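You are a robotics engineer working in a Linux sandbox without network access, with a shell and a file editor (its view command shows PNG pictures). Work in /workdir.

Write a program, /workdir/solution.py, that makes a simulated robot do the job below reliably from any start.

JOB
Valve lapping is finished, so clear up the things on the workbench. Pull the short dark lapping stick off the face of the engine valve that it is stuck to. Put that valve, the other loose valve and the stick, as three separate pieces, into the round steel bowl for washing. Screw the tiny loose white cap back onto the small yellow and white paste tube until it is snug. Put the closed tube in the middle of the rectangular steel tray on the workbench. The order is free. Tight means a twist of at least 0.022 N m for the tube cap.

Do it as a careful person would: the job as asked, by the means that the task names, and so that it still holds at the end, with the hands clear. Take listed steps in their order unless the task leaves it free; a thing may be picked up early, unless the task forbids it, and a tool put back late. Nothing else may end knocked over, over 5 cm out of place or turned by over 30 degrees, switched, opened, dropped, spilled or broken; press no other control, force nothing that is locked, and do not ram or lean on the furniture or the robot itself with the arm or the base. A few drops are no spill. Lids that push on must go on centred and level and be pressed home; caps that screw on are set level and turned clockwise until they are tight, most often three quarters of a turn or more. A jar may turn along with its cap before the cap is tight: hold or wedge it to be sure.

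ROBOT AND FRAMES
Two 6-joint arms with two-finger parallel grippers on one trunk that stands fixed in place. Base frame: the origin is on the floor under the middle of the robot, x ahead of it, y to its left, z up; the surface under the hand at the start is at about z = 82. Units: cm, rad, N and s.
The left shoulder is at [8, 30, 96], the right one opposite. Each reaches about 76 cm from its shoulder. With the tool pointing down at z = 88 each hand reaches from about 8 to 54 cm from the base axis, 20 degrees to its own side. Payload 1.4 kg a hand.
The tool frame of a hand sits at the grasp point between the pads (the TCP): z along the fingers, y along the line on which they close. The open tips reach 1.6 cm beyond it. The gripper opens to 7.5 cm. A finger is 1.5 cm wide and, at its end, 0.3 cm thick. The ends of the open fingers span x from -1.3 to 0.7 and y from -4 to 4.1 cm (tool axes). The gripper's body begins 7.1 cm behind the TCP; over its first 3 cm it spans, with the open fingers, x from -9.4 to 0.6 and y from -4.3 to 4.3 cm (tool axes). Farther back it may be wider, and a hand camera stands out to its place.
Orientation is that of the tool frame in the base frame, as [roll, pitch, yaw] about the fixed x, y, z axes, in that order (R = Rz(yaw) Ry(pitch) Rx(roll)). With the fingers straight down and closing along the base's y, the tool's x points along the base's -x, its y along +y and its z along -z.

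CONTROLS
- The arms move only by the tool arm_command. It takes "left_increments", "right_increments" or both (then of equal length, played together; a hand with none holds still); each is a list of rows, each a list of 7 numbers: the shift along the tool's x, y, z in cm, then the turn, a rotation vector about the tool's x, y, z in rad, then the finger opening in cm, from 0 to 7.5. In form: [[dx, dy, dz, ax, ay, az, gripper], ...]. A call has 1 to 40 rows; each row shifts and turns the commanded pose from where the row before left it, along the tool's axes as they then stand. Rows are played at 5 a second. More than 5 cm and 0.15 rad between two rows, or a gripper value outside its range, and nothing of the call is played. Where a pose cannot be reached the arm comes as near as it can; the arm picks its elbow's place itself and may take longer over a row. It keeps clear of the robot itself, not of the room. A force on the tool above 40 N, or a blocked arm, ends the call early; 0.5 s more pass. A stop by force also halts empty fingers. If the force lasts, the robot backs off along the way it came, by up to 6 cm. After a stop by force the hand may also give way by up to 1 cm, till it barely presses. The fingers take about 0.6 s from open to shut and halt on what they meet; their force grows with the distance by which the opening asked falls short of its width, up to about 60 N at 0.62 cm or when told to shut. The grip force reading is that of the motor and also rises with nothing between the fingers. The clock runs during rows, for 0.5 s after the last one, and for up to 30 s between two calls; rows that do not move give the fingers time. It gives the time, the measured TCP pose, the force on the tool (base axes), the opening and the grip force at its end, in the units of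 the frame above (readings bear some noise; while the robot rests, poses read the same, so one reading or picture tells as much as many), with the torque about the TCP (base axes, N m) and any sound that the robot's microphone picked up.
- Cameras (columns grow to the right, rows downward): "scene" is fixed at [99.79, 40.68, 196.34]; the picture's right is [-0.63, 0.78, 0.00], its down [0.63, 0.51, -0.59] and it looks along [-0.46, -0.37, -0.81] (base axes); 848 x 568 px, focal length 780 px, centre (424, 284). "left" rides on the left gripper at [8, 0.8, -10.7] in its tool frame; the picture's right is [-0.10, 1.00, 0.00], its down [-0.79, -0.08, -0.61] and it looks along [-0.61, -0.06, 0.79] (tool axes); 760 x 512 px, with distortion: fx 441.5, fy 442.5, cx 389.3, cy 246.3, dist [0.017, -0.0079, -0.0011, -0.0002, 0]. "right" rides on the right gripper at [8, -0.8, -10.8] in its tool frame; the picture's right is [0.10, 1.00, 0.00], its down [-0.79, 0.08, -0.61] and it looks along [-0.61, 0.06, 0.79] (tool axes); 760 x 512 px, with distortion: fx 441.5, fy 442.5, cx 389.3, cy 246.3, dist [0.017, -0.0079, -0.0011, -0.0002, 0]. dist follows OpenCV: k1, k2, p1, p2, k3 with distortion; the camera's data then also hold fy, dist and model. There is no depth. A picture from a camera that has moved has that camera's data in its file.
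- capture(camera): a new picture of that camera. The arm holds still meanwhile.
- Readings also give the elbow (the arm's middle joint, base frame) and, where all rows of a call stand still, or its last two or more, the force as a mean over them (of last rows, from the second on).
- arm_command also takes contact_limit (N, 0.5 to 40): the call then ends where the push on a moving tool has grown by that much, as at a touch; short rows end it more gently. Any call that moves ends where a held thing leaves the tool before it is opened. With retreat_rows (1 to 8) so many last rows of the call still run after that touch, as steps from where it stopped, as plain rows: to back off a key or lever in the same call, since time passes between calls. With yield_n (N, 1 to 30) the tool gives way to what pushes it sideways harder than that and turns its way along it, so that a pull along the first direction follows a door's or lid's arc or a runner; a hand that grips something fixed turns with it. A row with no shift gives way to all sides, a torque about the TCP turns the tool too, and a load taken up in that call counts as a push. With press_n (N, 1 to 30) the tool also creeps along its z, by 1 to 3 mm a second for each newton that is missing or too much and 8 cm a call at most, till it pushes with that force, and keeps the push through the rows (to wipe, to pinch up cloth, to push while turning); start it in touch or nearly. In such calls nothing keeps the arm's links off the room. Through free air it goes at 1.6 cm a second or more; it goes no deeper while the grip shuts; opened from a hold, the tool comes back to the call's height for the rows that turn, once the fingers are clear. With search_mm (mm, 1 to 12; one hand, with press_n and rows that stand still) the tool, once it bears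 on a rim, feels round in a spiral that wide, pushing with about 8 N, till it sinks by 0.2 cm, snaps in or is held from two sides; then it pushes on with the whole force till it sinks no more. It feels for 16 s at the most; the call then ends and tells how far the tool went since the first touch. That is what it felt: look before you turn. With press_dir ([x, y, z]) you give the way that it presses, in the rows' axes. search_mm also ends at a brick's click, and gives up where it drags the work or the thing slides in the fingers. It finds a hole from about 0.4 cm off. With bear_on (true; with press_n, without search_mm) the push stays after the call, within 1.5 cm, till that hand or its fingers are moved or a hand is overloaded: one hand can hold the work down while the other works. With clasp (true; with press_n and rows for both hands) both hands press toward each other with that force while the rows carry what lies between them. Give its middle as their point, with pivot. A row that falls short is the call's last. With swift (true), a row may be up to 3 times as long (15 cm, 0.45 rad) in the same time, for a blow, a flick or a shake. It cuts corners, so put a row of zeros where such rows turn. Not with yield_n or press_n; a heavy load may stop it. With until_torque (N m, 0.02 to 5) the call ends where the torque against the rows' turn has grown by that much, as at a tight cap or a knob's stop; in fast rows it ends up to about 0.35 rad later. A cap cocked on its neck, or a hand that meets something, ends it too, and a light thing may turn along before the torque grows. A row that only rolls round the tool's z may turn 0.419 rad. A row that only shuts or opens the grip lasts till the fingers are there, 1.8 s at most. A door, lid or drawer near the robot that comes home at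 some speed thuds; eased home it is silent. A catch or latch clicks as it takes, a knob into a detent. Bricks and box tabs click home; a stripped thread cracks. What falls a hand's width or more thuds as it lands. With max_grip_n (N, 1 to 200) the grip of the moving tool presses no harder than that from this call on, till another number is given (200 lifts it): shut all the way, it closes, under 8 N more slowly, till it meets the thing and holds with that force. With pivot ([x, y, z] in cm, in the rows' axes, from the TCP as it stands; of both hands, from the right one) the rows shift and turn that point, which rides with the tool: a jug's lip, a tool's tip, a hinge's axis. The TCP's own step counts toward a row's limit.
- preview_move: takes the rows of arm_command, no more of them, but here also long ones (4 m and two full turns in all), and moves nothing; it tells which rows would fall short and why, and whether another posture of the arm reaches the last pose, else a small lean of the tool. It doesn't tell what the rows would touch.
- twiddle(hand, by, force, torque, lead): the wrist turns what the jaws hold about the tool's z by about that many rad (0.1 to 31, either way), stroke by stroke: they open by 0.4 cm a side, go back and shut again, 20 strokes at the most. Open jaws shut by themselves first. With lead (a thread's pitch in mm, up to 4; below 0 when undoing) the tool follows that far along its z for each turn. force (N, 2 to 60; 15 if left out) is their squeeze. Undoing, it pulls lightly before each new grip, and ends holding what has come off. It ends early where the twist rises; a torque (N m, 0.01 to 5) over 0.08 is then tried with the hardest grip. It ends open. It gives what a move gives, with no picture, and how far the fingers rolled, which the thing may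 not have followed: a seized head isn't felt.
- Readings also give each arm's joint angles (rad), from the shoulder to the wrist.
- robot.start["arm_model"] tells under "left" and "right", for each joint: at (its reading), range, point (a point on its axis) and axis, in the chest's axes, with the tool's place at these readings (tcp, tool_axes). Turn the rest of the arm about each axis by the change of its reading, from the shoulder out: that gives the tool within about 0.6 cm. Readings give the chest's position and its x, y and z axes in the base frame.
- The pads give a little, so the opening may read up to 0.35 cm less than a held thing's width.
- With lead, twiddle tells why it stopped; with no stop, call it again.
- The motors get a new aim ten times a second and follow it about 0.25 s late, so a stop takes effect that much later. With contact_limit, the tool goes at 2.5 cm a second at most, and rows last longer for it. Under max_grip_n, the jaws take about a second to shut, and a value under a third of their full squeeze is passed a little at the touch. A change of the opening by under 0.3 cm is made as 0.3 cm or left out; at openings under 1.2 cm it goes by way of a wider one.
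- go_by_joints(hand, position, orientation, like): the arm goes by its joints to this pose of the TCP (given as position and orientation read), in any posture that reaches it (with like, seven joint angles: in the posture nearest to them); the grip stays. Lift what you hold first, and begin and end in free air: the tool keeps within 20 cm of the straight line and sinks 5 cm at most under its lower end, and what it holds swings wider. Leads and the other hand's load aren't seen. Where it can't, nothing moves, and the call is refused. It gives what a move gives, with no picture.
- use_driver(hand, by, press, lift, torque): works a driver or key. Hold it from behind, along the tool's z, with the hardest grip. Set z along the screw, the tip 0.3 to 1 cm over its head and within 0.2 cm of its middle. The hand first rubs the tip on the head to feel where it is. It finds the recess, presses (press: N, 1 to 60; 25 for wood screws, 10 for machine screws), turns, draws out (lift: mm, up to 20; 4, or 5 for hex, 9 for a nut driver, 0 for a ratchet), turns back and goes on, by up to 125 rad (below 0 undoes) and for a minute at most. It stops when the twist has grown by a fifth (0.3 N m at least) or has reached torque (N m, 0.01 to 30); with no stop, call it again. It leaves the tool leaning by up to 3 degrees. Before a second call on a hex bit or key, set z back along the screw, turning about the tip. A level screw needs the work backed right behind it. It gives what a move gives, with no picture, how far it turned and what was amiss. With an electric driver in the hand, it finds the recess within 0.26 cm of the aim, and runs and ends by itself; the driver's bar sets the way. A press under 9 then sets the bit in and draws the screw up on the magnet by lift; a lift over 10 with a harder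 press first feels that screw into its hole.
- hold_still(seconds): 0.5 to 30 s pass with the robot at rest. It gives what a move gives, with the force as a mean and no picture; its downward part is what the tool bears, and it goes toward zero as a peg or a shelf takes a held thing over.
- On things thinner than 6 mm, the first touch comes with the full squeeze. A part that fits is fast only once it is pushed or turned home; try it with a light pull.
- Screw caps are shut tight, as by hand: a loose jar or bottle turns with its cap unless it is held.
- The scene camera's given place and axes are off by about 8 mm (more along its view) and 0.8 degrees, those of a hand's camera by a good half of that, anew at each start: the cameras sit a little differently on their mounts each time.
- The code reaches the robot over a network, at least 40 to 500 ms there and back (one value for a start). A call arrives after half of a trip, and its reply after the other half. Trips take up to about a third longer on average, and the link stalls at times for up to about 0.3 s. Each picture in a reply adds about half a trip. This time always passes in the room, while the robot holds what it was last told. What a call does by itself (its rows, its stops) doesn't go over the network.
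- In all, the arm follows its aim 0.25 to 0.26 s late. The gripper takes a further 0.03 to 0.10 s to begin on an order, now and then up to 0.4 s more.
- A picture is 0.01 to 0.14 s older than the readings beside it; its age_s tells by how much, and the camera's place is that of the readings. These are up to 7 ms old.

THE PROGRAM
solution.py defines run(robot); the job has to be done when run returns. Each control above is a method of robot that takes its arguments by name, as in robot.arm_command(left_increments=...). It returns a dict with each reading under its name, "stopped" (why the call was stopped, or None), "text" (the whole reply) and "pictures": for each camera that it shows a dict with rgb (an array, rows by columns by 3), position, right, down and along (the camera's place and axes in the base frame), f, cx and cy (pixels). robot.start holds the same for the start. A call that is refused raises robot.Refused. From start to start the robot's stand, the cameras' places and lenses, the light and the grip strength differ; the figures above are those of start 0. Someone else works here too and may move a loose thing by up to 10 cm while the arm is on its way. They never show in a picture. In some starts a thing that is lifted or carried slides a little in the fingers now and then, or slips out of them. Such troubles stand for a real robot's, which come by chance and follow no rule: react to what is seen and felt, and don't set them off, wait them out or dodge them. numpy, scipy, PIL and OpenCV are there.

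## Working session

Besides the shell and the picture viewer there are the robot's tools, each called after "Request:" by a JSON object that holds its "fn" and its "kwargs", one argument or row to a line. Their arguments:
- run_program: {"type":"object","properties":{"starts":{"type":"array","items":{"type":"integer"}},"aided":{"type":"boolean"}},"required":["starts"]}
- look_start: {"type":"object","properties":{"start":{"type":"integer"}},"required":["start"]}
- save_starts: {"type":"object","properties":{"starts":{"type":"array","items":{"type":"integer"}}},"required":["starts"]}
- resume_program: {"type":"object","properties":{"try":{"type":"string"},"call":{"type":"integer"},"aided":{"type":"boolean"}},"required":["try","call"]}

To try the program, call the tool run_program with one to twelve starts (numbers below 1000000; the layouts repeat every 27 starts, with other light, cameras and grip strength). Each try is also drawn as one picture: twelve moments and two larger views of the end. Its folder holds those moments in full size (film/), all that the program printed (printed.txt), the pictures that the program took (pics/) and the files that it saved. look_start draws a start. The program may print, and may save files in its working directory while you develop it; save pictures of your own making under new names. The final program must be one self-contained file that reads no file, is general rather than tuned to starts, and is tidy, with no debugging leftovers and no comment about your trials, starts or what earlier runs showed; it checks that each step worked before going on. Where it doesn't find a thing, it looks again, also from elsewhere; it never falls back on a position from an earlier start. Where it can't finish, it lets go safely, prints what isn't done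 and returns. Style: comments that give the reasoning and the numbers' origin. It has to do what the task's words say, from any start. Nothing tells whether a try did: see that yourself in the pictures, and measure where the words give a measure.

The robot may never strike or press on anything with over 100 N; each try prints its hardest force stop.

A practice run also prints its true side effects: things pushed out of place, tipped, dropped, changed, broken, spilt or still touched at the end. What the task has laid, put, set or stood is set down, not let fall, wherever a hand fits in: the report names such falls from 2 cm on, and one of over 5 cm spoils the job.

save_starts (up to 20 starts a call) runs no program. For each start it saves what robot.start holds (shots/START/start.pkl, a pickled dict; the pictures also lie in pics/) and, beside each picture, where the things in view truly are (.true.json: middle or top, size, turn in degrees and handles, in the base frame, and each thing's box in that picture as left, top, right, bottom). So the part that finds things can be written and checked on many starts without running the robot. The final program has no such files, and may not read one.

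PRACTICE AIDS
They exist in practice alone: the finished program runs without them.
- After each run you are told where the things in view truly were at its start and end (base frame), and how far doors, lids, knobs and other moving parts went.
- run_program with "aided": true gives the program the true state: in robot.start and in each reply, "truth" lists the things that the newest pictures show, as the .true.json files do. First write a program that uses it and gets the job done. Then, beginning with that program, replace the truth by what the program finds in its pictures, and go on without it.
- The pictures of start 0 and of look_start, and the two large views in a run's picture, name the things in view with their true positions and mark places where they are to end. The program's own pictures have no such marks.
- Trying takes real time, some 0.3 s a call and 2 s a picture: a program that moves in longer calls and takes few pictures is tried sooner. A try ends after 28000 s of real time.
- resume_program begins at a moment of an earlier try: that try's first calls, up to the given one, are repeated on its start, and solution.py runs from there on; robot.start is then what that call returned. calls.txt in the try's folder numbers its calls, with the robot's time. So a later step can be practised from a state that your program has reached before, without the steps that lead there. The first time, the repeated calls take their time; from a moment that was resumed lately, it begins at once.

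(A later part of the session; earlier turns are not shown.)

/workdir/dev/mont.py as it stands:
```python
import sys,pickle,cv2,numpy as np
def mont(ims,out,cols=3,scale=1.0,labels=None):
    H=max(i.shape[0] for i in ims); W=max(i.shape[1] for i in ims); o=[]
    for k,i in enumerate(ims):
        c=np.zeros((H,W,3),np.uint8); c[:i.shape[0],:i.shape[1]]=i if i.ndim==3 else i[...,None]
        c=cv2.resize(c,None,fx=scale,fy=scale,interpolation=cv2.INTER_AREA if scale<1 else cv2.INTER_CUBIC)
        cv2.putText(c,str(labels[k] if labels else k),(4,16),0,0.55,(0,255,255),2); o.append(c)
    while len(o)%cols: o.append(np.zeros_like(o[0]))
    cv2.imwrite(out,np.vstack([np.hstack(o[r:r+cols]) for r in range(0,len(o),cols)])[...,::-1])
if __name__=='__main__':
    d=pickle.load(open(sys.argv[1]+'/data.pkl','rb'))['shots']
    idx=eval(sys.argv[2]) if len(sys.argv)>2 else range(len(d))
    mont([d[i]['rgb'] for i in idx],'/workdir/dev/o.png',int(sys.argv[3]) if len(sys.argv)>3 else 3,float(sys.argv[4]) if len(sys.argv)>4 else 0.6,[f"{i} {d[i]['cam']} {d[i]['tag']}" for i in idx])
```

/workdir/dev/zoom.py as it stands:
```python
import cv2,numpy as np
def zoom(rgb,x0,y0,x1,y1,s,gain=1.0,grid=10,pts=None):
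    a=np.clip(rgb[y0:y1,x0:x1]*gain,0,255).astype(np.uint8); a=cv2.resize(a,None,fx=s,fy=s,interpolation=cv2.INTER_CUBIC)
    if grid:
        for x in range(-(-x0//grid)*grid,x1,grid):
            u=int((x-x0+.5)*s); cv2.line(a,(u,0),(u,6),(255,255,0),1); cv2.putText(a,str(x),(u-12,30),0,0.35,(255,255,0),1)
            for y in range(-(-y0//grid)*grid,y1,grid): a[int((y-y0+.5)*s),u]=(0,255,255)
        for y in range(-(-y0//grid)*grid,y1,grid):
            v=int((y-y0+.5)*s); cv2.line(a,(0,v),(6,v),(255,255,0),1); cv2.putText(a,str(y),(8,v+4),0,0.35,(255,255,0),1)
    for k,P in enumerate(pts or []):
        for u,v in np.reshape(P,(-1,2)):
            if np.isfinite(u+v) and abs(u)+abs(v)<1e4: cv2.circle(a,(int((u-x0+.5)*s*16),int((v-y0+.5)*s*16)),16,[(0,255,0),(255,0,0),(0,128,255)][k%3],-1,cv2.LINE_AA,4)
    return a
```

```bash
cd /workdir; cat dev/trace_run.py; sed -n 1,140p runs/021_start3/log.txt
```

```text
"dev wrapper: records replies, logs steps to log.txt; replay=(run folder, n calls) replays those first"
import pickle,time,functools,traceback,numpy as np,cv2,os,sys
np.set_printoptions(precision=2,suppress=True,linewidth=200)
class Rec:
    def __init__(s,robot,old=None,n=0):
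        s.robot=robot; s.Refused=robot.Refused if robot else RuntimeError; s.calls=[]; s.n=n; s.now=0
        s.start,s.old=pickle.load(open(old+'/rec.pkl','rb')) if old else (robot.start,[])
    job=None
    def keep(s):
        j=s.job; nm=lambda x:None if x is None else x.name
        s.__dict__.setdefault('states',{})[len(s.calls)]=j and dict(known={k.name:T for k,T in j.known.items()},arms=[{k:(nm(v) if k=='load' else np.copy(v) if isinstance(v,np.ndarray) else v) for k,v in vars(a).items() if k!='link'} for a in j.arms])
    def __getattr__(s,n):
        def g(**k):
            i=len(s.calls); s.keep()
            if i<s.n:
                if i>=len(s.old): raise SystemExit('end of record')
                if s.old[i][0]!=n or set(s.old[i][1])!=set(k): raise SystemExit(f'replay differs at call {i+1}: {n} {list(k)} vs {s.old[i][0]} {list(s.old[i][1])}')
                r=s.old[i][2]
            else: r=getattr(s.robot,n)(**k)
            s.calls.append((n,k,r)); s.now=r.get('time',s.now); s.hook(n,k,r); return r
        return g
def short(a):
    if hasattr(a,'side'): return a.side
    if hasattr(a,'name'): return a.name
    if isinstance(a,np.ndarray) and a.shape==(4,4): return 'T%s x%s'%(a[:3,3],a[:3,0])
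    if isinstance(a,np.ndarray): return str(a) if a.size<8 else '..'
    if isinstance(a,(float,np.floating)): return '%.2f'%a
    if isinstance(a,(tuple,list)): return '('+', '.join(short(b) for b in a)+')' if len(a)<4 else '..'
    if isinstance(a,(int,bool,str,np.bool_,type(None))): return str(a)
    return '.'
def instrument(G,rec,out):
    def log(*a): print('%3d %5.0fs'%(len(rec.calls),rec.now),*a,file=out,flush=True)
    def hook(n,k,r):
        if r.get('stopped'): log('   STOP',r['stopped'])
        for a,b in r.items():
            if 'reach' in a or a=='heard': log('   !',a,b)
    rec.hook=hook; G['LOG']=log
    def traced(f,name,before,args=True):
        @functools.wraps(f)
        def g(*a,**k):
            txt=' '.join(x for x in (short(b) for b in a) if x not in('.','..')) if args else ''
            if before: log(name,txt)
            n=len(rec.calls); t=time.process_time()
            try: r=f(*a,**k)
            except G['Setback'] as e:
                if not getattr(e,'told',0): log('  SETBACK in',name,e); e.told=1
                raise
            if not before: log('  ',name,txt,'->',short(r),'(%d calls %.1fs)'%(len(rec.calls)-n,time.process_time()-t))
            return r
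        return g
    J,A=G['Job'],G['Arm']; init=J.__init__
    def init2(j,robot): init(j,robot); rec.job=j
    J.__init__=init2
    for n,f in list(vars(J).items()):
        if callable(f) and not n.startswith('_') and n not in('other','besides','choose','notice','free_spots','still_holds','over_nozzle','go','park','grasp_for','put_for','vessel_pose','measure','move_cap','shut_on','attempt','note_release','free_hand','measure_loads','cap_depth'): setattr(J,n,traced(f,n,True))
    for n in('calibrate_mount','calibrate_arms'): G[n]=traced(G[n],n,False,False)
    def after(o,n,fmt):
        f=getattr(o,n) if not isinstance(o,dict) else o[n]
        def g(*a,**k):
            c=len(rec.calls); r=f(*a,**k); log('  ',n,fmt(r,*a,**k),'[%d]'%(len(rec.calls)-c)); return r
        o.__setitem__(n,g) if isinstance(o,dict) else setattr(o,n,g)
    inv,turn_of=G['inv'],G['turn_of']
    after(G,'search',lambda r,sh,*a,**k:'%s %s %.2f'%(sh.name,None if r[0] is None else G['place_of'](sh,r[0]),r[1]))
    after(A,'settle',lambda r,arm,goal,*a,**k:'%s %s miss %s %s q %s'%(arm.side,goal[:3,3],(arm.tool-goal)[:3,3],np.degrees(turn_of(arm.tool@inv(goal))).round(1),arm.q))
    so=J.shut_on
    def so2(job,arm,sh,T): so(job,arm,sh,T); log('   holds',sh.name,arm.grip[:3,3],arm.grip[:3,0],'tip z %.2f'%G['apply'](arm.tool,G['hand_hull'](arm.width))[:,2].min())
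    J.shut_on=so2
    after(A,'fingers',lambda r,arm,*a,**k:'%s w %.2f'%(arm.side,arm.width))
    def tq(job):
        r=job.link.reply; T=job.left.tool; return 'F %s Tz %.3f'%(np.array(r['left_wrist_force'])@T[:3,:3],np.array(r['left_ft_torque'])@T[:3,2])
    after(J,'move_cap',lambda r,job,a,b:'%.0f>%.0f h %.2f at %s %s'%(np.degrees(a[0]),np.degrees(b[0]),b[1],(inv(job.right.tool@job.right.grip)@job.left.tool@(job.left.grip if job.left.load else job.CAP_GRIP))[:3,3],tq(job)))
    after(G,'on_floor',lambda r,sh,ve,at,v:'%s %s %.2f'%(sh.name,np.r_[G['middle_of'](sh,r[0])-at[:3,3],G['heading_of'](r[0])],r[1]))
    after(G,'confirm2',None) if 0 else 0
    def ms(r,job,things,*a,**k):
        o=[]
        for (sh,_,_,arm),T,f in zip(things,*r):
            g=inv(arm.tool)@T; o.append('%s in %s %s x%s fit %.2f'%(sh.name,arm.side,g[:3,3],g[:3,0].round(3),f))
        if len(things)==2:
            k=int(things[0][0].name=='cap'); D=inv(r[0][k])@r[0][1-k]; o.append('cap on tube %s tilt %.1f'%(D[:3,3].round(3),np.degrees(np.arccos(min(1,D[0,0])))))
        return ' | '.join(o)+' e %s'%job.right.offset
    after(J,'measure',ms)
def wrap(G,replay):
    inner=G['run']
    def run(robot):
        rec=Rec(robot,*(replay or ())); out=open('log.txt','w'); instrument(G,rec,out)
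        try: inner(rec)
        except Exception: print(traceback.format_exc().splitlines()[-1]); print(traceback.format_exc(),file=out)
        finally: pickle.dump((rec.start,rec.calls),open('rec.pkl','wb')); rec.keep(); pickle.dump(rec.states,open('states.pkl','wb')); out.close()
    return run
if __name__=='__main__':
    import prog
    rec=Rec(None,sys.argv[1],10**6); instrument(vars(prog),rec,sys.stdout)
    try: prog.run(rec)
    finally: rec.keep(); os.path.exists(sys.argv[1]+'/states.pkl') or pickle.dump(rec.states,open(sys.argv[1]+'/states.pkl','wb'))
  0     0s survey 
 13    31s    calibrate_mount  -> 0.99 (0 calls 0.4s)
 26    62s    calibrate_mount  -> 0.98 (0 calls 0.4s)
 26    62s    calibrate_arms  -> 2032 (0 calls 6.6s)
 26    62s    search bowl [58.54 22.96  0.  ] 0.91 [0]
 26    62s    search tray [ 56.39 -17.1    1.56] 0.91 [0]
 26    62s    search tube [40.53 -9.96 -1.75] 0.87 [0]
 26    62s    search stick with its valve [48.31 10.04 -0.44] 0.62 [0]
 26    62s    search loose valve [43.41 21.23  1.54] 0.76 [0]
 26    62s    search cap [40.4  5.   0. ] 0.89 [0]
 26    62s stow left loose valve bowl 2.20
 26    62s take left loose valve
 28    90s    search loose valve [43.36 21.1   1.54] 0.90 [0]
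 29    92s    settle left [43.31 19.63 85.11] miss [0.03 0.12 0.15] [-0.  -0.4  0.2] q [ 0.23  0.49  1.72  0.87  1.23 -1.32] [1]
 32    95s    fingers left w 0.37 [1]
 32    95s    holds loose valve [-2.31  0.    1.82] [ 0.97 -0.01 -0.23] tip z 82.23
 33    97s put_into left bowl 2.20
 35   102s    search bowl [58.43 23.27  0.  ] 0.90 [0]
 35   102s set_down left T[59.23 25.41 84.81] x[-0.91  0.12 -0.39] 8.35
 36   105s    settle left [59.23 25.41 85.81] miss [-0.06 -0.03  0.26] [ 0.  0. -0.] q [ 0.08  0.94  0.94  0.89  1.55 -0.01] [1]
 38   108s    fingers left w 1.55 [1]
 40   110s seen_in bowl loose valve
 40   110s look_at [58.43 23.27 82.  ] 28 0
 42   113s    search bowl [58.23 23.02  0.  ] 0.93 [0]
 42   113s    on_floor loose valve [-2.88 -1.04  1.21  1.23] 0.41 [0]
 42   113s separate 
 42   113s take left stick with its valve
 44   117s    search stick with its valve [48.24  9.97 -0.44] 0.82 [0]
 45   119s    settle left [41.25 13.26 85.11] miss [-0.11  0.1   0.07] [0.1 0.1 0.1] q [0.44 0.41 1.85 0.56 1.56 0.04] [1]
 48   123s    fingers left w 0.67 [1]
 48   123s    holds stick with its valve [-2.97  0.    1.79] [-0.97  0.    0.25] tip z 82.15
 49   124s present_valve 
 51   129s    settle left [35.67  0.76 87.13] miss [ 0.01  0.11 -0.22] [0.2 0.2 0.2] q [ 0.49  0.35  2.23 -0.15  1.    0.87] [1]
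 52   133s pull_off T[ 3.2  -0.84 -0.15] x[-1.  0.  0.]
 53   134s    settle right [42.23 -2.45 88.41] miss [-0.03  0.01  0.05] [ 0.1 -0.2 -0.1] q [0.36 0.67 1.59 0.51 0.75 0.44] [1]
 55   134s    measure stick with its valve in left [-3.02 -0.07  1.79] x[-0.97 -0.    0.26] fit 0.81 e [ 0.22 -0.37  0.06] [2]
 60   141s    settle right [42.26 -0.57 86.9 ] miss [ 0.11 -0.02  0.03] [ 0.1 -0.2  0. ] q [0.4  0.71 1.59 0.42 0.77 0.5 ] [5]
 62   141s    measure stick with its valve in left [-3.   -0.01  1.77] x[-0.97  0.01  0.25] fit 0.66 e [-0.02 -0.33  0.02] [2]
 68   149s    settle right [42.26 -0.48 86.86] miss [0.09 0.15 0.16] [ 0.2 -0.5  0. ] q [0.4  0.73 1.56 0.44 0.76 0.49] [6]
 69   151s    ! heard pop
 69   151s    fingers right w 0.00 [1]
 70   152s    fingers right w 2.41 [1]
 70   152s   SETBACK in pull_off the right hand missed the freed valve
 71   154s    fingers right w 3.00 [1]
 72   155s recover 
 72   155s separate 
 72   155s take left stick with its valve
 72   155s present_valve 
 75   161s    settle left [35.65  0.77 87.07] miss [-0.01  0.06 -0.04] [0.2 0.1 0.1] q [ 0.49  0.34  2.23 -0.15  0.99  0.86] [1]
 76   164s pull_off T[ 3.2  -0.84 -0.15] x[-1.  0.  0.]
 77   166s    settle right [42.2  -2.5  88.58] miss [-0.06 -0.02  0.11] [0.1 0.3 0.1] q [0.35 0.67 1.59 0.53 0.74 0.43] [1]
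 79   166s    measure stick with its valve in left [-3.26 -0.11  1.02] x[-0.99 -0.01  0.1 ] fit 0.34 e [0. 0. 0.] [2]
 79   166s   SETBACK in pull_off the stick with its valve is not seen clearly in the left hand
 80   169s    fingers right w 3.00 [1]
 81   170s recover 
 81   170s lay_on_bench left 10
 83   178s set_down left T[34.55 13.01 84.19] x[-0.96  0.   -0.3 ] 4.50
 84   179s    settle left [34.55 13.01 85.19] miss [ 0.04 -0.02 -0.04] [-0.1 -0.1  0.1] q [0.54 0.27 2.05 0.6  1.71 0.56] [1]
 86   182s    fingers left w 1.89 [1]
 88   184s separate 
 88   184s take left stick with its valve
 90   185s    search stick with its valve [42.32 13.56  0.01] 0.58 [0]
 91   187s    settle left [34.6  13.47 85.11] miss [ 0.12  0.05 -0.1 ] [-0.1 -0.1 -0.1] q [0.54 0.23 2.1  0.53 1.73 0.56] [1]
 94   191s    fingers left w 0.67 [1]
 94   191s    holds stick with its valve [-2.88  0.    1.77] [-0.97  0.    0.25] tip z 82.17
 95   193s present_valve 
 97   197s    settle left [35.77  0.76 87.14] miss [ 0.04 -0.03  0.02] [-0.1  0.1  0.2] q [ 0.49  0.35  2.22 -0.15  0.99  0.88] [1]
 98   201s pull_off T[ 3.2  -0.84 -0.15] x[-1.  0.  0.]
 99   202s    settle right [42.25 -2.59 88.67] miss [0.12 0.   0.02] [-0.1 -0.1  0.2] q [0.35 0.67 1.57 0.55 0.75 0.42] [1]
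101   202s    measure stick with its valve in left [-2.41 -0.19  2.56] x[-0.9  -0.03  0.44] fit 0.35 e [0. 0. 0.] [2]
101   202s   SETBACK in pull_off the stick with its valve is not seen clearly in the left hand
102   205s    fingers right w 3.00 [1]
103   207s recover 
103   207s separate 
103   207s take left stick with its valve
103   207s present_valve 
106   212s    settle left [35.77  0.76 87.14] miss [-0.05  0.03 -0.03] [ 0.1  0.3 -0.1] q [ 0.49  0.35  2.22 -0.14  0.99  0.87] [1]
107   216s pull_off T[ 3.2  -0.84 -0.15] x[-1.  0.  0.]
108   217s    settle right [42.17 -2.54 88.58] miss [-0.13 -0.03  0.03] [ 0.3 -0.   0. ] q [0.35 0.66 1.6  0.51 0.74 0.44] [1]
110   217s    measure stick with its valve in left [-2.59 -0.11  2.49] x[-0.92 -0.02  0.4 ] fit 0.37 e [0. 0. 0.] [2]
110   217s   SETBACK in pull_off the stick with its valve is not seen clearly in the left hand
111   220s    fingers right w 3.00 [1]
112   222s recover 
112   222s lay_on_bench left 10
114   229s set_down left T[34.67 13.   84.23] x[-0.96  0.   -0.3 ] 4.50
115   230s    settle left [34.67 13.   85.23] miss [ 0.11 -0.08  0.04] [-0.2 -0.1  0.3] q [0.54 0.27 2.03 0.6  1.7  0.56] [1]
117   233s    fingers left w 1.85 [1]
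119   236s separate 
119   236s take left stick with its valve
121   237s    search stick with its valve [42.25 13.71  0.08] 0.52 [0]
121   237s find stick with its valve
121   237s look_at [37.96 12.98 83.23] 23
123   240s    search stick with its valve [50.08  4.58 -2.37] 0.58 [0]
125   246s    search stick with its valve [63.21 15.02 -0.36] 0.30 [0]
125   246s find stick with its valve
125   246s look_at [53.1   7.52 83.23] 23
127   252s    search stick with its valve [57.75 -7.27  2.84] 0.40 [0]
127   252s look_at [53.1   7.52 82.  ] 32
129   254s    search stick with its valve [50.37  4.3  -2.32] 0.34 [0]
129   254s look_at [58.  9. 82.] 32
131   257s    search stick with its valve [50.63  4.39 -2.29] 0.35 [0]
131   257s look_at [46.  9. 82.] 32
133   260s    search stick with its valve [50.    3.9  -2.35] 0.34 [0]
133   260s look_at [58. -9. 82.] 32
136   266s    search stick with its valve [74.75 -0.92 -3.08] 0.50 [0]
136   266s look_at [78.96 -0.68 83.23] 23
136   266s    search stick with its valve [74.75 -0.92 -3.08] 0.00 [0]
136   266s look_at [46. -9. 82.] 32
138   270s    search stick with its valve [35.16 12.32 -0.07] 0.50 [0]
138   270s look_at [30.95 12.61 83.23] 23
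141   276s    search stick with its valve [55.61 13.65 -1.15] 0.41 [0]
141   276s look_at [58. 26. 82.] 32
143   281s    search stick with its valve [51.22  5.75  0.98] 0.51 [0]
143   281s look_at [48.85  2.25 83.23] 23
145   284s    search stick with its valve [50.42  4.41 -2.36] 0.33 [0]
145   284s look_at [34.  9. 82.] 32
147   288s    search stick with its valve [24.73  0.1  -1.57] 0.47 [0]
147   288s look_at [24.73  4.32 83.23] 23
149   294s    search stick with its valve [40.46 -7.26  3.09] 0.35 [0]
149   294s look_at [46. 26. 82.] 32
151   300s    search stick with its valve [52.66 -6.3   2.88] 0.37 [0]
151   300s look_at [34. -9. 82.] 32
154   306s    search stick with its valve [24.73 -3.04  1.57] 0.49 [0]
154   306s look_at [24.73 -7.26 83.23] 23
156   309s    search stick with its valve [ 24.66 -12.36  -1.61] 0.39 [0]
156   309s look_at [34. 26. 82.] 32
159   316s    search stick with its valve [49.97  4.76 -2.45] 0.60 [0]
159   316s look_at [53.22  7.45 83.23] 23
161   320s    search stick with its valve [55.54 -6.31  2.66] 0.37 [0]
161   320s look_at [ 58. -26.  82.] 32
164   327s    search stick with its valve [ 69.19 -39.41   1.98] 0.40 [0]
164   327s look_at [ 46. -26.  82.] 32
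166   330s    search stick with its valve [50.94  3.78 -2.13] 0.47 [0]
166   330s look_at [53.18  7.36 83.23] 23
169   336s    search stick with its valve [50.34  4.04 -2.31] 0.30 [0]
169   336s look_at [ 34. -26.  82.] 32
172   342s    search stick with its valve [49.7   2.4  -2.15] 0.43 [0]
172   342s   SETBACK in find the stick with its valve is nowhere to be seen
172   342s find stick
172   342s look_at [40.  0. 82.] 32
```

```bash
cd /workdir; sed -n 140,275p runs/021_start3/log.txt; cat dev/pics.py dev/held.py dev/calls.py
```

```text
172   342s look_at [40.  0. 82.] 32
175   349s    search stick [52.7   6.66 -2.36] 0.38 [0]
175   349s look_at [34. -9. 82.] 32
178   356s    search stick [ 24.62 -11.22   1.54] 0.58 [0]
178   356s look_at [24.71 -8.72 82.73] 23
180   359s    search stick [24.96 -3.65 -1.57] 0.51 [0]
180   359s look_at [34.  9. 82.] 32
183   366s    search stick [32.09 13.26 -0.06] 0.70 [0]
183   366s look_at [34.59 13.1  82.73] 23
185   370s    search stick [31.91 13.17  0.  ] 0.81 [0]
185   370s find freed valve
185   370s look_at [40.  0. 82.] 32
187   373s    search freed valve [51.13  3.68 -2.1 ] 0.77 [0]
187   373s look_at [51.59  4.45 82.72] 23
189   377s    search freed valve [51.33  3.92 -2.1 ] 0.63 [0]
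189   377s stow left stick bowl 0.00
189   377s take left stick
191   380s    search stick [32.2  12.97 -0.01] 0.71 [0]
192   382s    settle left [34.52 12.96 85.11] miss [0.02 0.07 0.08] [-0.1 -0.3  0.1] q [0.55 0.23 2.1  0.53 1.73 0.56] [1]
195   386s    fingers left w 0.67 [1]
195   386s    holds stick [-3.1   0.    2.15] [-0.96 -0.01  0.29] tip z 82.14
196   388s put_into left bowl 0.00
198   391s    search bowl [58.37 23.19  0.  ] 0.90 [0]
198   391s set_down left T[58.   23.2  84.69] x[-0.91  0.12 -0.39] 8.35
199   394s    settle left [58.   23.2  85.69] miss [ 0.08 -0.03  0.1 ] [ 0.1 -0.3 -0.1] q [0.13 0.89 1.05 0.83 1.57 0.03] [1]
201   397s    fingers left w 1.89 [1]
203   399s seen_in bowl stick
203   399s look_at [58.37 23.19 82.  ] 28 0
205   401s    search bowl [58.25 23.11  0.  ] 0.94 [0]
205   401s    on_floor stick [ 0.2  -0.23  0.99 -0.14] 0.61 [0]
205   401s    on_floor loose valve [0.15 2.49 1.1  3.04] 0.48 [0]
205   401s stow left freed valve bowl -2.20
205   401s take left freed valve
207   408s    search freed valve [51.55  4.32  0.99] 0.88 [0]
210   419s    search freed valve [51.24  3.82 -2.1 ] 0.81 [0]
213   430s    search freed valve [51.31  3.91 -2.1 ] 0.83 [0]
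214   432s    settle left [51.85  5.25 85.3 ] miss [ 0.02 -0.07  0.21] [-0.2 -0.2 -0.1] q [0.51 0.94 0.94 1.11 1.89 1.54] [1]
217   436s    fingers left w 0.37 [1]
217   436s    holds freed valve [-2.4   0.    1.73] [ 0.98 -0.03 -0.2 ] tip z 82.22
218   438s put_into left bowl -2.20
220   442s    search bowl [58.39 23.17  0.  ] 0.90 [0]
220   442s set_down left T[58.57 21.04 84.89] x[-0.91  0.12 -0.39] 8.35
223   446s    settle left [58.57 21.04 85.89] miss [-0.2  -0.04 -0.01] [ 0.1  0.4 -0. ] q [0.17 0.94 0.95 0.89 1.58 0.07] [3]
225   449s    fingers left w 1.59 [1]
227   452s seen_in bowl freed valve
227   452s look_at [58.39 23.17 82.  ] 28 0
229   454s    search bowl [58.27 23.24  0.  ] 0.91 [0]
229   454s    on_floor stick [ 0.3  -0.23  0.96 -0.11] 0.64 [0]
229   454s    on_floor loose valve [ 1.19 -2.62  0.94  2.98] 0.51 [0]
229   454s    on_floor freed valve [1.48 2.32 1.06 3.08] 0.46 [0]
229   454s close_tube 
229   454s take left cap
231   461s    search cap [39.65  5.79  0.  ] 0.91 [0]
232   463s    settle left [39.65  5.79 84.98] miss [-0.01  0.02 -0.06] [0.  0.  0.1] q [0.62 0.83 1.18 1.16 1.55 0.03] [1]
235   468s    fingers left w 1.41 [1]
235   468s    holds cap [0.09 0.   1.82] [-0.  0. -1.] tip z 82.21
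236   469s take right tube
239   477s    search tube [45.75 -2.35 -0.19] 0.44 [0]
239   477s find tube
239   477s look_at [ 40.33 -11.04  82.59] 23
241   481s    search tube [45.66 -2.82  2.32] 0.24 [0]
241   481s look_at [ 40.33 -11.04  82.  ] 32
243   484s    search tube [46.73 -3.31 -2.71] 0.54 [0]
243   484s look_at [45.73 -3.78 82.59] 23
245   487s    search tube [45.37 -2.44 -1.94] 0.78 [0]
247   491s    search tube [45.36 -2.52 -1.94] 0.81 [0]
248   493s    settle right [44.49 -4.75 84.98] miss [-0.13 -0.06  0.09] [-0.1  0.1 -0. ] q [ 0.64  1.05  0.77  1.34  1.56 -0.64] [1]
251   497s    fingers right w 2.74 [1]
251   497s    holds tube [2.09 0.   0.81] [ 1.    0.   -0.05] tip z 82.25
254   508s    settle right [34.79  1.66 93.9 ] miss [-0.2  -0.17  0.07] [-0.5  0.5  0.4] q [0.43 0.78 1.51 1.13 0.4  1.22] [1]
255   512s start_cap 
256   513s    settle left [33.44  3.73 98.44] miss [-0.01 -0.12  0.08] [ 0.1  0.1 -0. ] q [ 0.73  0.28  1.48  1.07  1.45 -0.17] [1]
258   513s    measure cap in left [ 0.04 -0.07  1.82] x[-0.01  0.04 -1.  ] fit 0.69 | tube in right [ 1.92 -0.27  0.91] x[ 1.   -0.03 -0.04] fit 0.65 | cap on tube [ 1.77 -0.03  0.37] tilt 4.0 e [ 0.16  0.02 -0.27] [2]
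259   517s    settle left [33.33  3.52 97.28] miss [-0.03 -0.08  0.11] [-0.   0.1 -0.1] q [ 0.76  0.25  1.57  0.97  1.52 -0.12] [1]
261   517s    measure cap in left [ 0.17 -0.04  1.6 ] x[-0.01 -0.01 -1.  ] fit 0.75 | tube in right [ 1.91 -0.06  0.93] x[ 1.   -0.03 -0.04] fit 0.66 | cap on tube [ 0.66 -0.06 -0.06] tilt 3.3 e [-0.03  0.03 -0.05] [2]
262   522s    move_cap -175>-125 h 0.60 at [0.72 0.22 0.14] F [-2.43 -2.35  0.68] Tz 0.008 [1]
266   527s    settle left [33.61  3.5  97.03] miss [0.07 0.03 0.08] [ 0.  -0.1  0.2] q [0.63 0.24 1.62 0.95 1.43 0.63] [4]
267   529s    move_cap -125>-125 h -1.10 at [-0.2   0.2  -0.02] F [ 1.27 -0.37 -3.28] Tz -0.002 [1]
268   534s    move_cap -125>-260 h -0.90 at [-0.34 -0.21  0.33] F [ 0.35  2.22 -1.32] Tz 0.008 [1]
269   537s    move_cap -260>-260 h 0.90 at [-0.19 -0.21  0.01] F [-0.42  0.85  4.56] Tz -0.050 [1]
271   539s    fingers left w 2.81 [1]
272   541s    move_cap -260>-260 h 1.20 at [ 1.3  -0.05 -0.19] F [-0.42 -0.31  2.25] Tz -0.029 [1]
273   545s    move_cap -260>-175 h 1.20 at [ 0.87  0.03 -0.25] F [ 0.91 -0.7  -0.09] Tz 0.036 [1]
273   545s tighten_cap 
274   546s    settle left [33.26  3.72 98.04] miss [-0.02  0.04 -0.11] [ 0.2  0.3 -0.1] q [ 0.74  0.28  1.51  1.04  1.47 -0.14] [1]
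276   546s    measure tube in right [ 2.01 -0.17  0.74] x[ 1.   -0.03 -0.06] fit 0.65 | cap in right [ 1.7  -0.16  0.85] x[ 1.   -0.03 -0.06] fit 0.87 | cap on tube [-0.32 -0.01 -0.09] tilt 0.6 e [ 0.08  0.25 -0.15] [2]
277   551s    move_cap -175>-125 h 1.20 at [ 1.06  0.04 -0.02] F [-2.15 -2.99  0.23] Tz 0.020 [1]
278   552s    settle left [33.64  3.31 96.6 ] miss [ 0.05 -0.03 -0.1 ] [ 0.2  0.  -0.2] q [0.64 0.29 1.58 0.99 1.44 0.64] [1]
279   555s    fingers left w 1.41 [1]
279   555s    holds cap [-0.15  0.    1.42] [ 0.01  0.   -1.  ] tip z 94.38
280   560s    move_cap -125>-260 h -0.62 at [-0.67 -0.07  0.13] F [0.11 3.76 1.67] Tz -0.076 [1]
281   561s    fingers left w 2.81 [1]
282   564s    move_cap -260>-260 h 1.20 at [ 1.23 -0.02 -0.01] F [-0.23 -0.08  2.53] Tz -0.026 [1]
283   567s    move_cap -260>-175 h 1.20 at [ 1.08  0.12 -0.33] F [ 8.35 -1.7   1.46] Tz 0.052 [1]
285   567s    measure tube in right [ 2.08 -0.21  0.65] x[ 1.   -0.02 -0.05] fit 0.64 | cap in right [ 1.67 -0.19  0.78] x[ 1.   -0.03 -0.04] fit 0.89 | cap on tube [-0.41 -0.01 -0.11] tilt 0.5 e [ 0.03  0.32 -0.23] [2]
286   573s    move_cap -175>-125 h 1.20 at [ 1.25 -0.1   0.05] F [-3.09 -1.91 -0.39] Tz 0.035 [1]
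287   575s    settle left [33.56  3.28 96.49] miss [-0.04 -0.1   0.  ] [-0.1  0.  -0.1] q [0.64 0.28 1.59 0.98 1.43 0.64] [1]
288   577s    fingers left w 1.44 [1]
288   577s    holds cap [-0.11  0.    1.49] [ 0.02 -0.   -1.  ] tip z 94.22
289   582s    move_cap -125>-260 h -0.71 at [-0.78  0.13  0.05] F [0.64 7.94 0.4 ] Tz -0.064 [1]
290   584s    fingers left w 2.81 [1]
291   586s    move_cap -260>-260 h 1.20 at [ 1.04  0.02 -0.28] F [-0.1   0.31  2.87] Tz -0.042 [1]
292   590s    move_cap -260>-175 h 1.20 at [ 0.95  0.   -0.21] F [ 0.97 -0.06 -0.01] Tz 0.055 [1]
294   590s    measure tube in right [ 1.99 -0.29  0.81] x[ 1.   -0.05 -0.02] fit 0.63 | cap in right [ 1.5  -0.27  0.95] x[ 1.   -0.05 -0.02] fit 0.86 | cap on tube [-0.49  0.01 -0.12] tilt 0.3 e [ 0.16  0.28 -0.28] [2]
295   595s    move_cap -175>-125 h 1.20 at [ 1.17  0.05 -0.08] F [-2.58 -2.33  0.82] Tz 0.020 [1]
297   598s    settle left [33.67  3.24 96.39] miss [-0.03  0.01 -0.05] [0.  0.2 0.1] q [0.65 0.25 1.63 0.93 1.45 0.62] [2]
298   601s    fingers left w 1.41 [1]
298   601s    holds cap [0.04 0.   1.79] [ 0.  0. -1.] tip z 94.43
299   606s    move_cap -125>-260 h -0.79 at [-0.59  0.17  0.11] F [0.87 4.69 0.89] Tz -0.097 [1]
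300   607s    fingers left w 2.81 [1]
301   610s    move_cap -260>-260 h 1.20 at [ 1.17 -0.09 -0.19] F [-0.61 -0.3   2.15] Tz -0.010 [1]
302   613s    move_cap -260>-175 h 1.20 at [ 0.92 -0.01 -0.39] F [0.35 0.45 0.08] Tz 0.059 [1]
304   613s    measure tube in right [ 2.07 -0.29  0.81] x[ 1.   -0.05 -0.03] fit 0.64 | cap in right [ 1.5  -0.26  0.94] x[ 1.   -0.05 -0.02] fit 0.84 | cap on tube [-0.58 -0.   -0.12] tilt 0.8 e [ 0.12  0.26 -0.3 ] [2]
305   618s    move_cap -175>-125 h 1.20 at [1.22 0.03 0.13] F [-3.19 -2.35  0.93] Tz 0.064 [1]
307   621s    settle left [33.58  3.21 96.25] miss [-0.04  0.09  0.03] [0.  0.3 0.1] q [0.65 0.26 1.62 0.94 1.45 0.62] [2]
308   624s    fingers left w 1.41 [1]
308   624s    holds cap [-0.23  0.    1.87] [ 0.01  0.   -1.  ] tip z 94.36
309   629s    move_cap -125>-260 h -0.88 at [-0.58 -0.27  0.2 ] F [-0.58  2.04 -0.81] Tz -0.120 [1]
310   630s    fingers left w 2.81 [1]
311   632s    move_cap -260>-260 h 1.20 at [ 1.25 -0.06 -0.19] F [-0.68 -3.08  2.69] Tz 0.017 [1]
312   636s    move_cap -260>-175 h 1.20 at [ 1.02  0.06 -0.33] F [ 3.3  -0.58 -0.72] Tz 0.060 [1]
314   636s    measure tube in right [ 1.99 -0.38  0.73] x[ 1.   -0.05 -0.05] fit 0.64 | cap in right [ 1.41 -0.34  0.89] x[ 1.   -0.04 -0.04] fit 0.87 | cap on tube [-0.59  0.   -0.14] tilt 0.9 e [ 0.19  0.33 -0.29] [2]
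315   640s    fingers left w 2.81 [1]
316   642s stow right tube tray
316   642s take right tube
316   642s put_into right tray 0.00
320   659s    search tray [ 56.41 -17.39   1.56] 0.77 [0]
320   659s set_down right T[ 56.72 -18.47  84.44] x[ 0.46 -0.89  0.  ] 6.40
321   661s    settle right [ 56.72 -18.47  85.44] miss [-0.09  0.06 -0.01] [ 0.3  0.1 -0.1] q [ 0.32  1.13  0.6   1.43  1.56 -1.81] [1]
323   664s    fingers right w 3.74 [1]
325   667s seen_in tray tube
325   667s look_at [ 56.41 -17.39  82.  ] 28 0
327   673s    search tray [ 56.34 -17.29   1.56] 0.93 [0]
327   673s    on_floor tube [-0.35  0.33  0.93 -1.07] 0.82 [0]
327   673s finish 
327   673s recover 
"python3 dev/pics.py RUN first last [cols scale]: montage of the pictures of calls first..last"
import sys,pickle; sys.path.insert(0,'/workdir/dev'); from mont import mont
st,c=pickle.load(open(sys.argv[1]+'/rec.pkl','rb')); a,b=int(sys.argv[2]),int(sys.argv[3])
P=[(i+1,k['camera'],r['pictures'][k['camera']]['rgb']) for i,(n,k,r) in enumerate(c) if n=='capture' and a<=i+1<=b]
mont([p[2] for p in P],'/workdir/dev/o.png',int(sys.argv[4]) if len(sys.argv)>4 else 3,float(sys.argv[5]) if len(sys.argv)>5 else .6,[f'{p[0]} {p[1]}' for p in P])
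import sys; sys.path.insert(0,'/workdir/dev')
from exp import *
from zoom import zoom
from mont import mont
def state(run,n):
    "job before call n+1 where calls n+1,n+2 are captures; returns job, views (with rgb)"
    job,rec=offline(run,n); views=[]
    for c,k,r in rec.old[n:n+2]:
        if c!='capture': break
        arm=job.left if k['camera']=='left' else job.right; v=View(r['pictures'][arm.side],arm,arm.q,arm.width); v.rgb=r['pictures'][arm.side]['rgb']; v.truth=r.get('truth'); views.append(v)
    return job,views
def overlay(v,things,hands=None,half=110,s=2,gain=1.3,at=None):
    pts=[]
    for sh,T in things:
        P=apply(T,sh.outline(apply(inv(T),v.camera[:3,3])))[:,0]; k=visible(P,v,things,hands or []); pts.append(v.project(P[k]))
    c=(np.vstack(pts).mean(0) if at is None else v.project(at)).astype(int); x0=np.clip(c[0]-half,0,760-2*half); y0=np.clip(c[1]-half,0,512-2*half)
    return zoom(v.rgb,x0,y0,x0+2*half,y0+2*half,s,gain,0,pts)
if __name__=='__main__':
    ims=[]; import time
    for run,n in eval(sys.argv[1]):
        job,views=state(run,n); t=time.time()
        things=[(a.load,a.tool@a.grip) for a in job.arms if a.load]
        P,f,e=fit_outlines(things,[in_hand(a.tool) for a in job.arms if a.load],views,[k for k,a in enumerate(job.arms) if a.load]); D=inv(P[-1])@P[0]
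        print(run,n,f,'e',e,'rel',D[:3,3],'tilt %.1f'%np.degrees(np.arccos(min(1,D[0,0]))),[((inv(pose(e*k)@a.tool)@T)[:3,3],(inv(a.tool)@T)[:3,0]) for k,(a,T) in enumerate(zip(job.arms,P))],'%.1fs'%(time.time()-t))
        ims+=[overlay(v,[(s,pose(-e*k)@T) for (s,_),T in zip(things,P)],[(pose(e*(j-k))@a.tool,a.width) for j,a in enumerate(job.arms)],100,2) for k,v in enumerate(views)]
    mont(ims,'/workdir/dev/o.png',4)
"python3 dev/calls.py RUN first last: readings"
import sys,pickle,numpy as np
np.set_printoptions(precision=2,suppress=True,linewidth=200)
st,c=pickle.load(open(sys.argv[1]+'/rec.pkl','rb'))
for i in range(int(sys.argv[2])-1,min(len(c),int(sys.argv[3]))):
    n,k,r=c[i]
    if n=='capture': print(i+1,'pic',k['camera'],[(t['name'],t['centre'],t.get('tilt')) for t in r.get('truth',[]) if any(w in t['name'] for w in sys.argv[4:])]); continue
    if n!='arm_command': print(i+1,n,r['time'],r['left_width'],r['left_grasp_force'],r['stopped']); continue
    h='left' if 'left_increments' in k else 'right'; rows=np.array(k[h+'_increments'])
    print(i+1,r['time'],h[0],len(rows),rows[:,:3].sum(0),np.degrees(rows[:,3:6].sum(0)).round(1),'->',r[h+'_position'],r[h+'_orientation'],'F',r[h+'_wrist_force'],'w',r[h+'_width'],r[h+'_grasp_force'],r.get('heard',''),r['stopped'] or '')
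```

```bash
cd /workdir; for s in 2 6 0; do echo "== $s"; grep -E "on_floor|measure|heard|SETBACK|unclear|pull_off|search" runs/021_start$s/log.txt | cut -c1-230; done
```

```text
== 2
 26    57s    search bowl [62.38 28.73  0.  ] 0.89 [0]
 26    57s    search tray [ 60.76 -11.34   1.59] 0.90 [0]
 26    57s    search tube [44.73 -4.37 -1.74] 0.84 [0]
 26    57s    search stick with its valve [52.24 15.84 -0.44] 0.67 [0]
 26    57s    search loose valve [47.26 26.8   1.56] 0.73 [0]
 26    57s    search cap [44.55 10.51  0.  ] 0.92 [0]
 28    86s    search loose valve [47.1  26.73  1.55] 0.87 [0]
 35    97s    search bowl [62.2  29.08  0.  ] 0.89 [0]
 42   107s    search bowl [61.99 29.05  0.  ] 0.86 [0]
 42   107s    on_floor loose valve [-2.52 -1.51  1.1   1.35] 0.34 [0]
 44   111s    search stick with its valve [52.15 15.53 -0.43] 0.80 [0]
 52   125s pull_off T[ 3.2  -0.84 -0.15] x[-1.  0.  0.]
 55   126s    measure stick with its valve in left [-2.83  0.13  1.82] x[-0.97  0.02  0.25] fit 0.66 e [ 0.12  0.07 -0.03] [2]
 58   129s    measure stick with its valve in left [-2.83  0.16  1.82] x[-0.97  0.02  0.25] fit 0.69 e [ 0.1   0.08 -0.09] [2]
 65   137s    ! heard pop
 68   139s    measure stick in left [-2.8  -0.05  1.95] x[-0.96 -0.02  0.26] fit 0.68 | freed valve in right [3.09 0.07 0.85] x[-1.    0.01 -0.03] fit 0.84 | cap on tube [ 3.29 -0.44 -0.08] tilt 1.6 e [-0.05 -0.65  0.43] [2]
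 79   163s    search bowl [62.28 28.78  0.  ] 0.81 [0]
 88   174s    search bowl [61.99 29.04  0.  ] 0.87 [0]
 88   174s    on_floor stick [ 1.31 -0.27  1.08  2.94] 0.58 [0]
 88   174s    on_floor loose valve [0.11 2.13 1.01 3.05] 0.45 [0]
 90   180s    search freed valve [39.96  4.58 -0.56] 0.67 [0]
 97   191s    search bowl [62.08 28.95  0.  ] 0.92 [0]
104   200s    search bowl [61.72 28.64  0.  ] 0.93 [0]
104   200s    on_floor stick [ 0.52 -0.03  1.02 -0.2 ] 0.59 [0]
104   200s    on_floor loose valve [0.13 2.22 1.05 3.05] 0.44 [0]
104   200s    on_floor freed valve [-2.41 -2.26  1.28 -1.3 ] 0.34 [0]
106   206s    search cap [44.2  10.57  0.  ] 0.82 [0]
117   223s    search tube [38.2  -3.37 -0.39] 0.45 [0]
119   227s    search tube [39.08 -2.43 -1.12] 0.84 [0]
121   232s    search tube [39.   -2.34 -1.11] 0.64 [0]
133   254s    measure cap in left [0.02 0.03 1.64] x[ 0.01 -0.   -1.  ] fit 0.86 | tube in right [ 1.51 -0.1   0.93] x[ 1.   -0.05 -0.04] fit 0.67 | cap on tube [ 1.86 -0.24  0.16] tilt 3.0 e [ 0.05 -0.   -0.04] [2]
138   258s    measure cap in left [0.01 0.04 1.64] x[-0.01  0.01 -1.  ] fit 0.87 | tube in right [ 1.48 -0.11  0.95] x[ 1.   -0.04 -0.04] fit 0.67 | cap on tube [0.65 0.09 0.  ] tilt 1.3 e [ 0.11  0.04 -0.01] [2]
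150   279s    measure tube in right [ 1.6  -0.05  0.88] x[ 1.   -0.03 -0.04] fit 0.66 | cap in right [ 1.28 -0.04  0.88] x[ 1.   -0.03 -0.04] fit 0.78 | cap on tube [-0.32  0.01  0.01] tilt 0.2 e [ 0.08  0.29 -0.02] [2]
160   298s    measure tube in right [ 1.58 -0.04  0.9 ] x[ 1.   -0.02 -0.03] fit 0.65 | cap in right [ 1.21 -0.03  0.95] x[ 1.   -0.03 -0.03] fit 0.78 | cap on tube [-0.37 -0.01 -0.04] tilt 0.2 e [ 0.12  0.33 -0.02] [2]
169   316s    measure tube in right [ 1.59 -0.03  0.88] x[ 1.   -0.01 -0.02] fit 0.67 | cap in right [ 1.15 -0.01  0.94] x[ 1.   -0.04 -0.02] fit 0.84 | cap on tube [-0.44 -0.01 -0.06] tilt 1.4 e [ 0.09  0.32 -0.13] [2]
179   336s    measure tube in right [ 1.7  -0.02  0.95] x[ 1.   -0.01  0.01] fit 0.71 | cap in right [ 1.13 -0.    0.93] x[ 1.   -0.02 -0.  ] fit 0.88 | cap on tube [-0.57 -0.01  0.02] tilt 1.3 e [ 0.13  0.31 -0.17] [2]
188   355s    measure tube in right [ 1.7  -0.01  0.89] x[ 1.   -0.01  0.02] fit 0.66 | cap in right [ 1.15 -0.    0.97] x[ 1.   -0.02  0.03] fit 0.83 | cap on tube [-0.55 -0.01 -0.09] tilt 0.7 e [ 0.13  0.36 -0.2 ] [2]
194   375s    search tray [ 60.83 -11.55   1.57] 0.88 [0]
201   389s    search tray [ 60.82 -11.46   1.58] 0.94 [0]
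201   389s    on_floor tube [-0.26 -0.14  1.64 -1.27] 0.82 [0]
== 6
 26    61s    search bowl [63.36 18.01  0.  ] 0.90 [0]
 26    61s    search tray [ 61.35 -22.07   1.57] 0.90 [0]
 26    61s    search tube [ 45.51 -15.06  -1.75] 0.84 [0]
 26    61s    search stick with its valve [53.2   4.95 -0.42] 0.61 [0]
 26    61s    search loose valve [48.28 16.13  1.54] 0.78 [0]
 26    61s    search cap [45.29  0.01  0.  ] 0.93 [0]
 28    89s    search loose valve [48.18 16.    1.54] 0.90 [0]
 35   102s    search bowl [63.54 18.25  0.  ] 0.78 [0]
 42   114s    search bowl [63.12 18.21  0.  ] 0.93 [0]
 42   114s    on_floor loose valve [-2.4  -0.7   1.07  1.15] 0.36 [0]
 44   118s    search stick with its valve [53.11  4.91 -0.44] 0.81 [0]
 52   134s pull_off T[ 3.2  -0.84 -0.15] x[-1.  0.  0.]
 55   135s    measure stick with its valve in left [-3.07 -0.06  1.82] x[-0.96 -0.01  0.26] fit 0.81 e [ 0.21 -0.36 -0.01] [2]
 58   138s    measure stick with its valve in left [-3.03 -0.01  1.73] x[-0.96  0.01  0.26] fit 0.68 e [ 0.06 -0.06 -0.09] [2]
 65   148s    ! heard pop
 68   150s    measure stick in left [-3.2  -0.22  1.49] x[-0.98 -0.03  0.18] fit 0.64 | freed valve in right [ 3.12 -0.02  0.68] x[-1.    0.01  0.05] fit 0.80 | cap on tube [ 3.38  0.17 -0.73] tilt 5.9 e [ 0.15 -0.14  0.01] [2]
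 79   177s    search bowl [63.23 17.87  0.  ] 0.86 [0]
 86   190s    search bowl [63.05 17.98  0.  ] 0.96 [0]
 86   190s    on_floor stick [ 0.57  0.15  1.14 -0.39] 0.57 [0]
 86   190s    on_floor loose valve [-2.4  -2.51  1.13  1.35] 0.33 [0]
 88   196s    search freed valve [39.32  2.63  0.08] 0.81 [0]
 95   207s    search bowl [63.61 17.99  0.  ] 0.68 [0]
103   218s    search bowl [63.07 17.98  0.  ] 0.97 [0]
103   218s    on_floor stick [ 0.52  0.17  1.17 -0.39] 0.55 [0]
103   218s    on_floor loose valve [-2.36 -2.    1.15 -1.46] 0.39 [0]
103   218s    on_floor freed valve [-0.97  3.21  1.15  0.89] 0.38 [0]
105   228s    search cap [45.25 -0.04  0.  ] 0.88 [0]
113   248s    search tube [ 45.36 -15.1   -1.75] 0.79 [0]
125   271s    measure cap in left [-0.02  0.11  1.7 ] x[ 0.02  0.03 -1.  ] fit 0.89 | tube in right [1.96 0.02 0.79] x[ 1.   -0.   -0.06] fit 0.62 | cap on tube [1.43 0.17 0.16] tilt 2.3 e [ 0.14  0.08 -0.17] [2]
128   274s    measure cap in left [-0.05  0.03  1.68] x[ 0.01  0.04 -1.  ] fit 0.86 | tube in right [1.96 0.01 0.8 ] x[ 1.   -0.   -0.06] fit 0.64 | cap on tube [ 0.72 -0.15  0.12] tilt 0.5 e [ 0.06  0.01 -0.16] [2]
140   298s    measure tube in right [1.91 0.03 0.96] x[ 1.   -0.01 -0.02] fit 0.64 | cap in right [1.64 0.04 0.98] x[ 1.   -0.01 -0.01] fit 0.73 | cap on tube [-0.28 -0.01 -0.02] tilt 0.5 e [ 0.08  0.18 -0.08] [2]
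149   319s    measure tube in right [2.03 0.03 0.92] x[ 1.   -0.   -0.02] fit 0.68 | cap in right [1.66 0.04 0.95] x[ 1.   -0.01 -0.04] fit 0.85 | cap on tube [-0.38 -0.01 -0.03] tilt 1.5 e [ 0.07  0.16 -0.23] [2]
158   339s    measure tube in right [2.02 0.03 0.93] x[ 1.    0.   -0.01] fit 0.65 | cap in right [1.56 0.03 0.97] x[ 1.   -0.01 -0.01] fit 0.90 | cap on tube [-0.46 -0.01 -0.03] tilt 0.7 e [ 0.08  0.21 -0.22] [2]
167   359s    measure tube in right [2.03 0.03 0.99] x[1.   0.01 0.02] fit 0.65 | cap in right [1.5  0.04 0.99] x[ 1.   -0.01  0.  ] fit 0.86 | cap on tube [-0.53 -0.01 -0.01] tilt 1.5 e [ 0.1   0.2  -0.23] [2]
176   380s    measure tube in right [2.03 0.06 1.06] x[1.   0.01 0.04] fit 0.68 | cap in right [1.49 0.06 1.02] x[1.   0.   0.01] fit 0.86 | cap on tube [-0.55 -0.01  0.02] tilt 1.4 e [ 0.13  0.16 -0.24] [2]
181   394s    search tray [ 61.38 -22.1    1.56] 0.89 [0]
188   410s    search tray [ 61.3  -21.98   1.57] 0.95 [0]
188   410s    on_floor tube [ 0.12 -0.26  0.84  1.47] 0.81 [0]
== 0
 26    59s    search bowl [57.02 19.5   0.  ] 0.84 [0]
 26    59s    search tray [ 56.86 -20.48   1.61] 0.89 [0]
 26    59s    search tube [ 40.6  -14.09  -1.72] 0.88 [0]
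 26    59s    search stick with its valve [47.63  6.21 -0.4 ] 0.77 [0]
 26    59s    search loose valve [42.39 17.25  1.58] 0.78 [0]
 26    59s    search cap [40.03  1.    0.  ] 0.92 [0]
 28    87s    search loose valve [42.26 17.08  1.58] 0.89 [0]
 35    99s    search bowl [57.48 19.79  0.  ] 0.72 [0]
 42   109s    search bowl [57.19 19.56  0.  ] 0.73 [0]
 42   109s    on_floor loose valve [-2.31 -0.91  1.07  1.1 ] 0.37 [0]
 44   113s    search stick with its valve [47.67  6.16 -0.4 ] 0.83 [0]
 52   128s pull_off T[ 3.2  -0.84 -0.15] x[-1.  0.  0.]
 55   129s    measure stick with its valve in left [-2.88 -0.07  1.69] x[-0.97  0.    0.25] fit 0.77 e [ 0.13 -0.19  0.14] [2]
 58   132s    measure stick with its valve in left [-2.84  0.07  1.62] x[-0.97  0.03  0.24] fit 0.67 e [-0.01  0.03 -0.02] [2]
 61   138s    ! heard pop
 63   138s    measure stick in left [-2.69 -0.02  1.76] x[-0.95 -0.01  0.3 ] fit 0.64 | freed valve in right [3.32 0.1  0.51] x[-1.    0.    0.02] fit 0.70 | cap on tube [ 2.75 -0.45  0.21] tilt 4.3 e [-0.3  -0.19  0.2 ] [2]
 74   162s    search bowl [57.71 19.46  0.  ] 0.71 [0]
 81   172s    search bowl [57.21 19.79  0.  ] 0.68 [0]
 81   172s    on_floor stick [ 1.19 -0.33  1.06 -0.18] 0.59 [0]
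 81   172s    on_floor loose valve [-0.93  3.36  1.14 -1.83] 0.35 [0]
 83   178s    search freed valve [36.27  5.61  0.07] 0.80 [0]
 90   189s    search bowl [57.78 19.68  0.  ] 0.70 [0]
 97   198s    search bowl [57.21 19.86  0.  ] 0.70 [0]
 97   198s    on_floor stick [ 1.16 -0.29  1.07 -0.19] 0.57 [0]
 97   198s    on_floor loose valve [-2.07 -2.5   0.98 -1.37] 0.37 [0]
 97   198s    on_floor freed valve [-0.97  3.11  1.2   0.92] 0.28 [0]
 99   205s    search cap [39.91  0.9   0.  ] 0.81 [0]
107   222s    search tube [ 40.61 -14.07  -1.71] 0.77 [0]
118   242s    measure cap in left [ 0.11 -0.05  1.62] x[ 0.02  0.01 -1.  ] fit 0.77 | tube in right [ 1.82 -0.09  0.85] x[ 1.   -0.01 -0.04] fit 0.69 | cap on tube [ 1.82 -0.03 -0.02] tilt 1.9 e [ 0.04  0.03 -0.05] [2]
121   245s    measure cap in left [ 0.14 -0.07  1.59] x[-0.    0.02 -1.  ] fit 0.88 | tube in right [ 1.83 -0.1   0.79] x[ 1.   -0.01 -0.05] fit 0.67 | cap on tube [ 0.57  0.1  -0.03] tilt 1.1 e [ 0.05  0.15 -0.02] [2]
133   268s    measure tube in right [ 1.91 -0.06  0.67] x[ 1.   -0.02 -0.04] fit 0.67 | cap in right [ 1.59 -0.05  0.76] x[ 1.   -0.03 -0.04] fit 0.83 | cap on tube [-0.32 -0.01 -0.08] tilt 0.6 e [ 0.02  0.31 -0.04] [2]
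142   287s    measure tube in right [ 1.95 -0.06  0.67] x[ 1.   -0.01 -0.03] fit 0.67 | cap in right [ 1.55 -0.05  0.77] x[ 1.   -0.03 -0.03] fit 0.83 | cap on tube [-0.41 -0.01 -0.08] tilt 1.0 e [ 0.1   0.38 -0.1 ] [2]
151   306s    measure tube in right [ 1.97 -0.06  0.72] x[ 1.   -0.   -0.01] fit 0.63 | cap in right [ 1.48 -0.06  0.8 ] x[ 1.   -0.02 -0.01] fit 0.85 | cap on tube [-0.48 -0.01 -0.08] tilt 0.9 e [ 0.13  0.32 -0.15] [2]
161   326s    measure tube in right [ 1.96 -0.08  0.7 ] x[ 1.   -0.   -0.01] fit 0.64 | cap in right [ 1.4  -0.06  0.8 ] x[ 1.   -0.02 -0.01] fit 0.83 | cap on tube [-0.56 -0.01 -0.08] tilt 0.8 e [ 0.14  0.39 -0.12] [2]
170   345s    measure tube in right [ 1.96 -0.05  0.77] x[ 1.   -0.    0.01] fit 0.64 | cap in right [ 1.4  -0.04  0.85] x[ 1.   -0.02  0.01] fit 0.86 | cap on tube [-0.56 -0.01 -0.09] tilt 1.0 e [ 0.16  0.38 -0.16] [2]
176   364s    search tray [ 56.96 -20.84   1.6 ] 0.74 [0]
183   378s    search tray [ 56.92 -20.66   1.6 ] 0.90 [0]
183   378s    on_floor tube [-0.35  0.08  0.97 -1.17] 0.84 [0]
```

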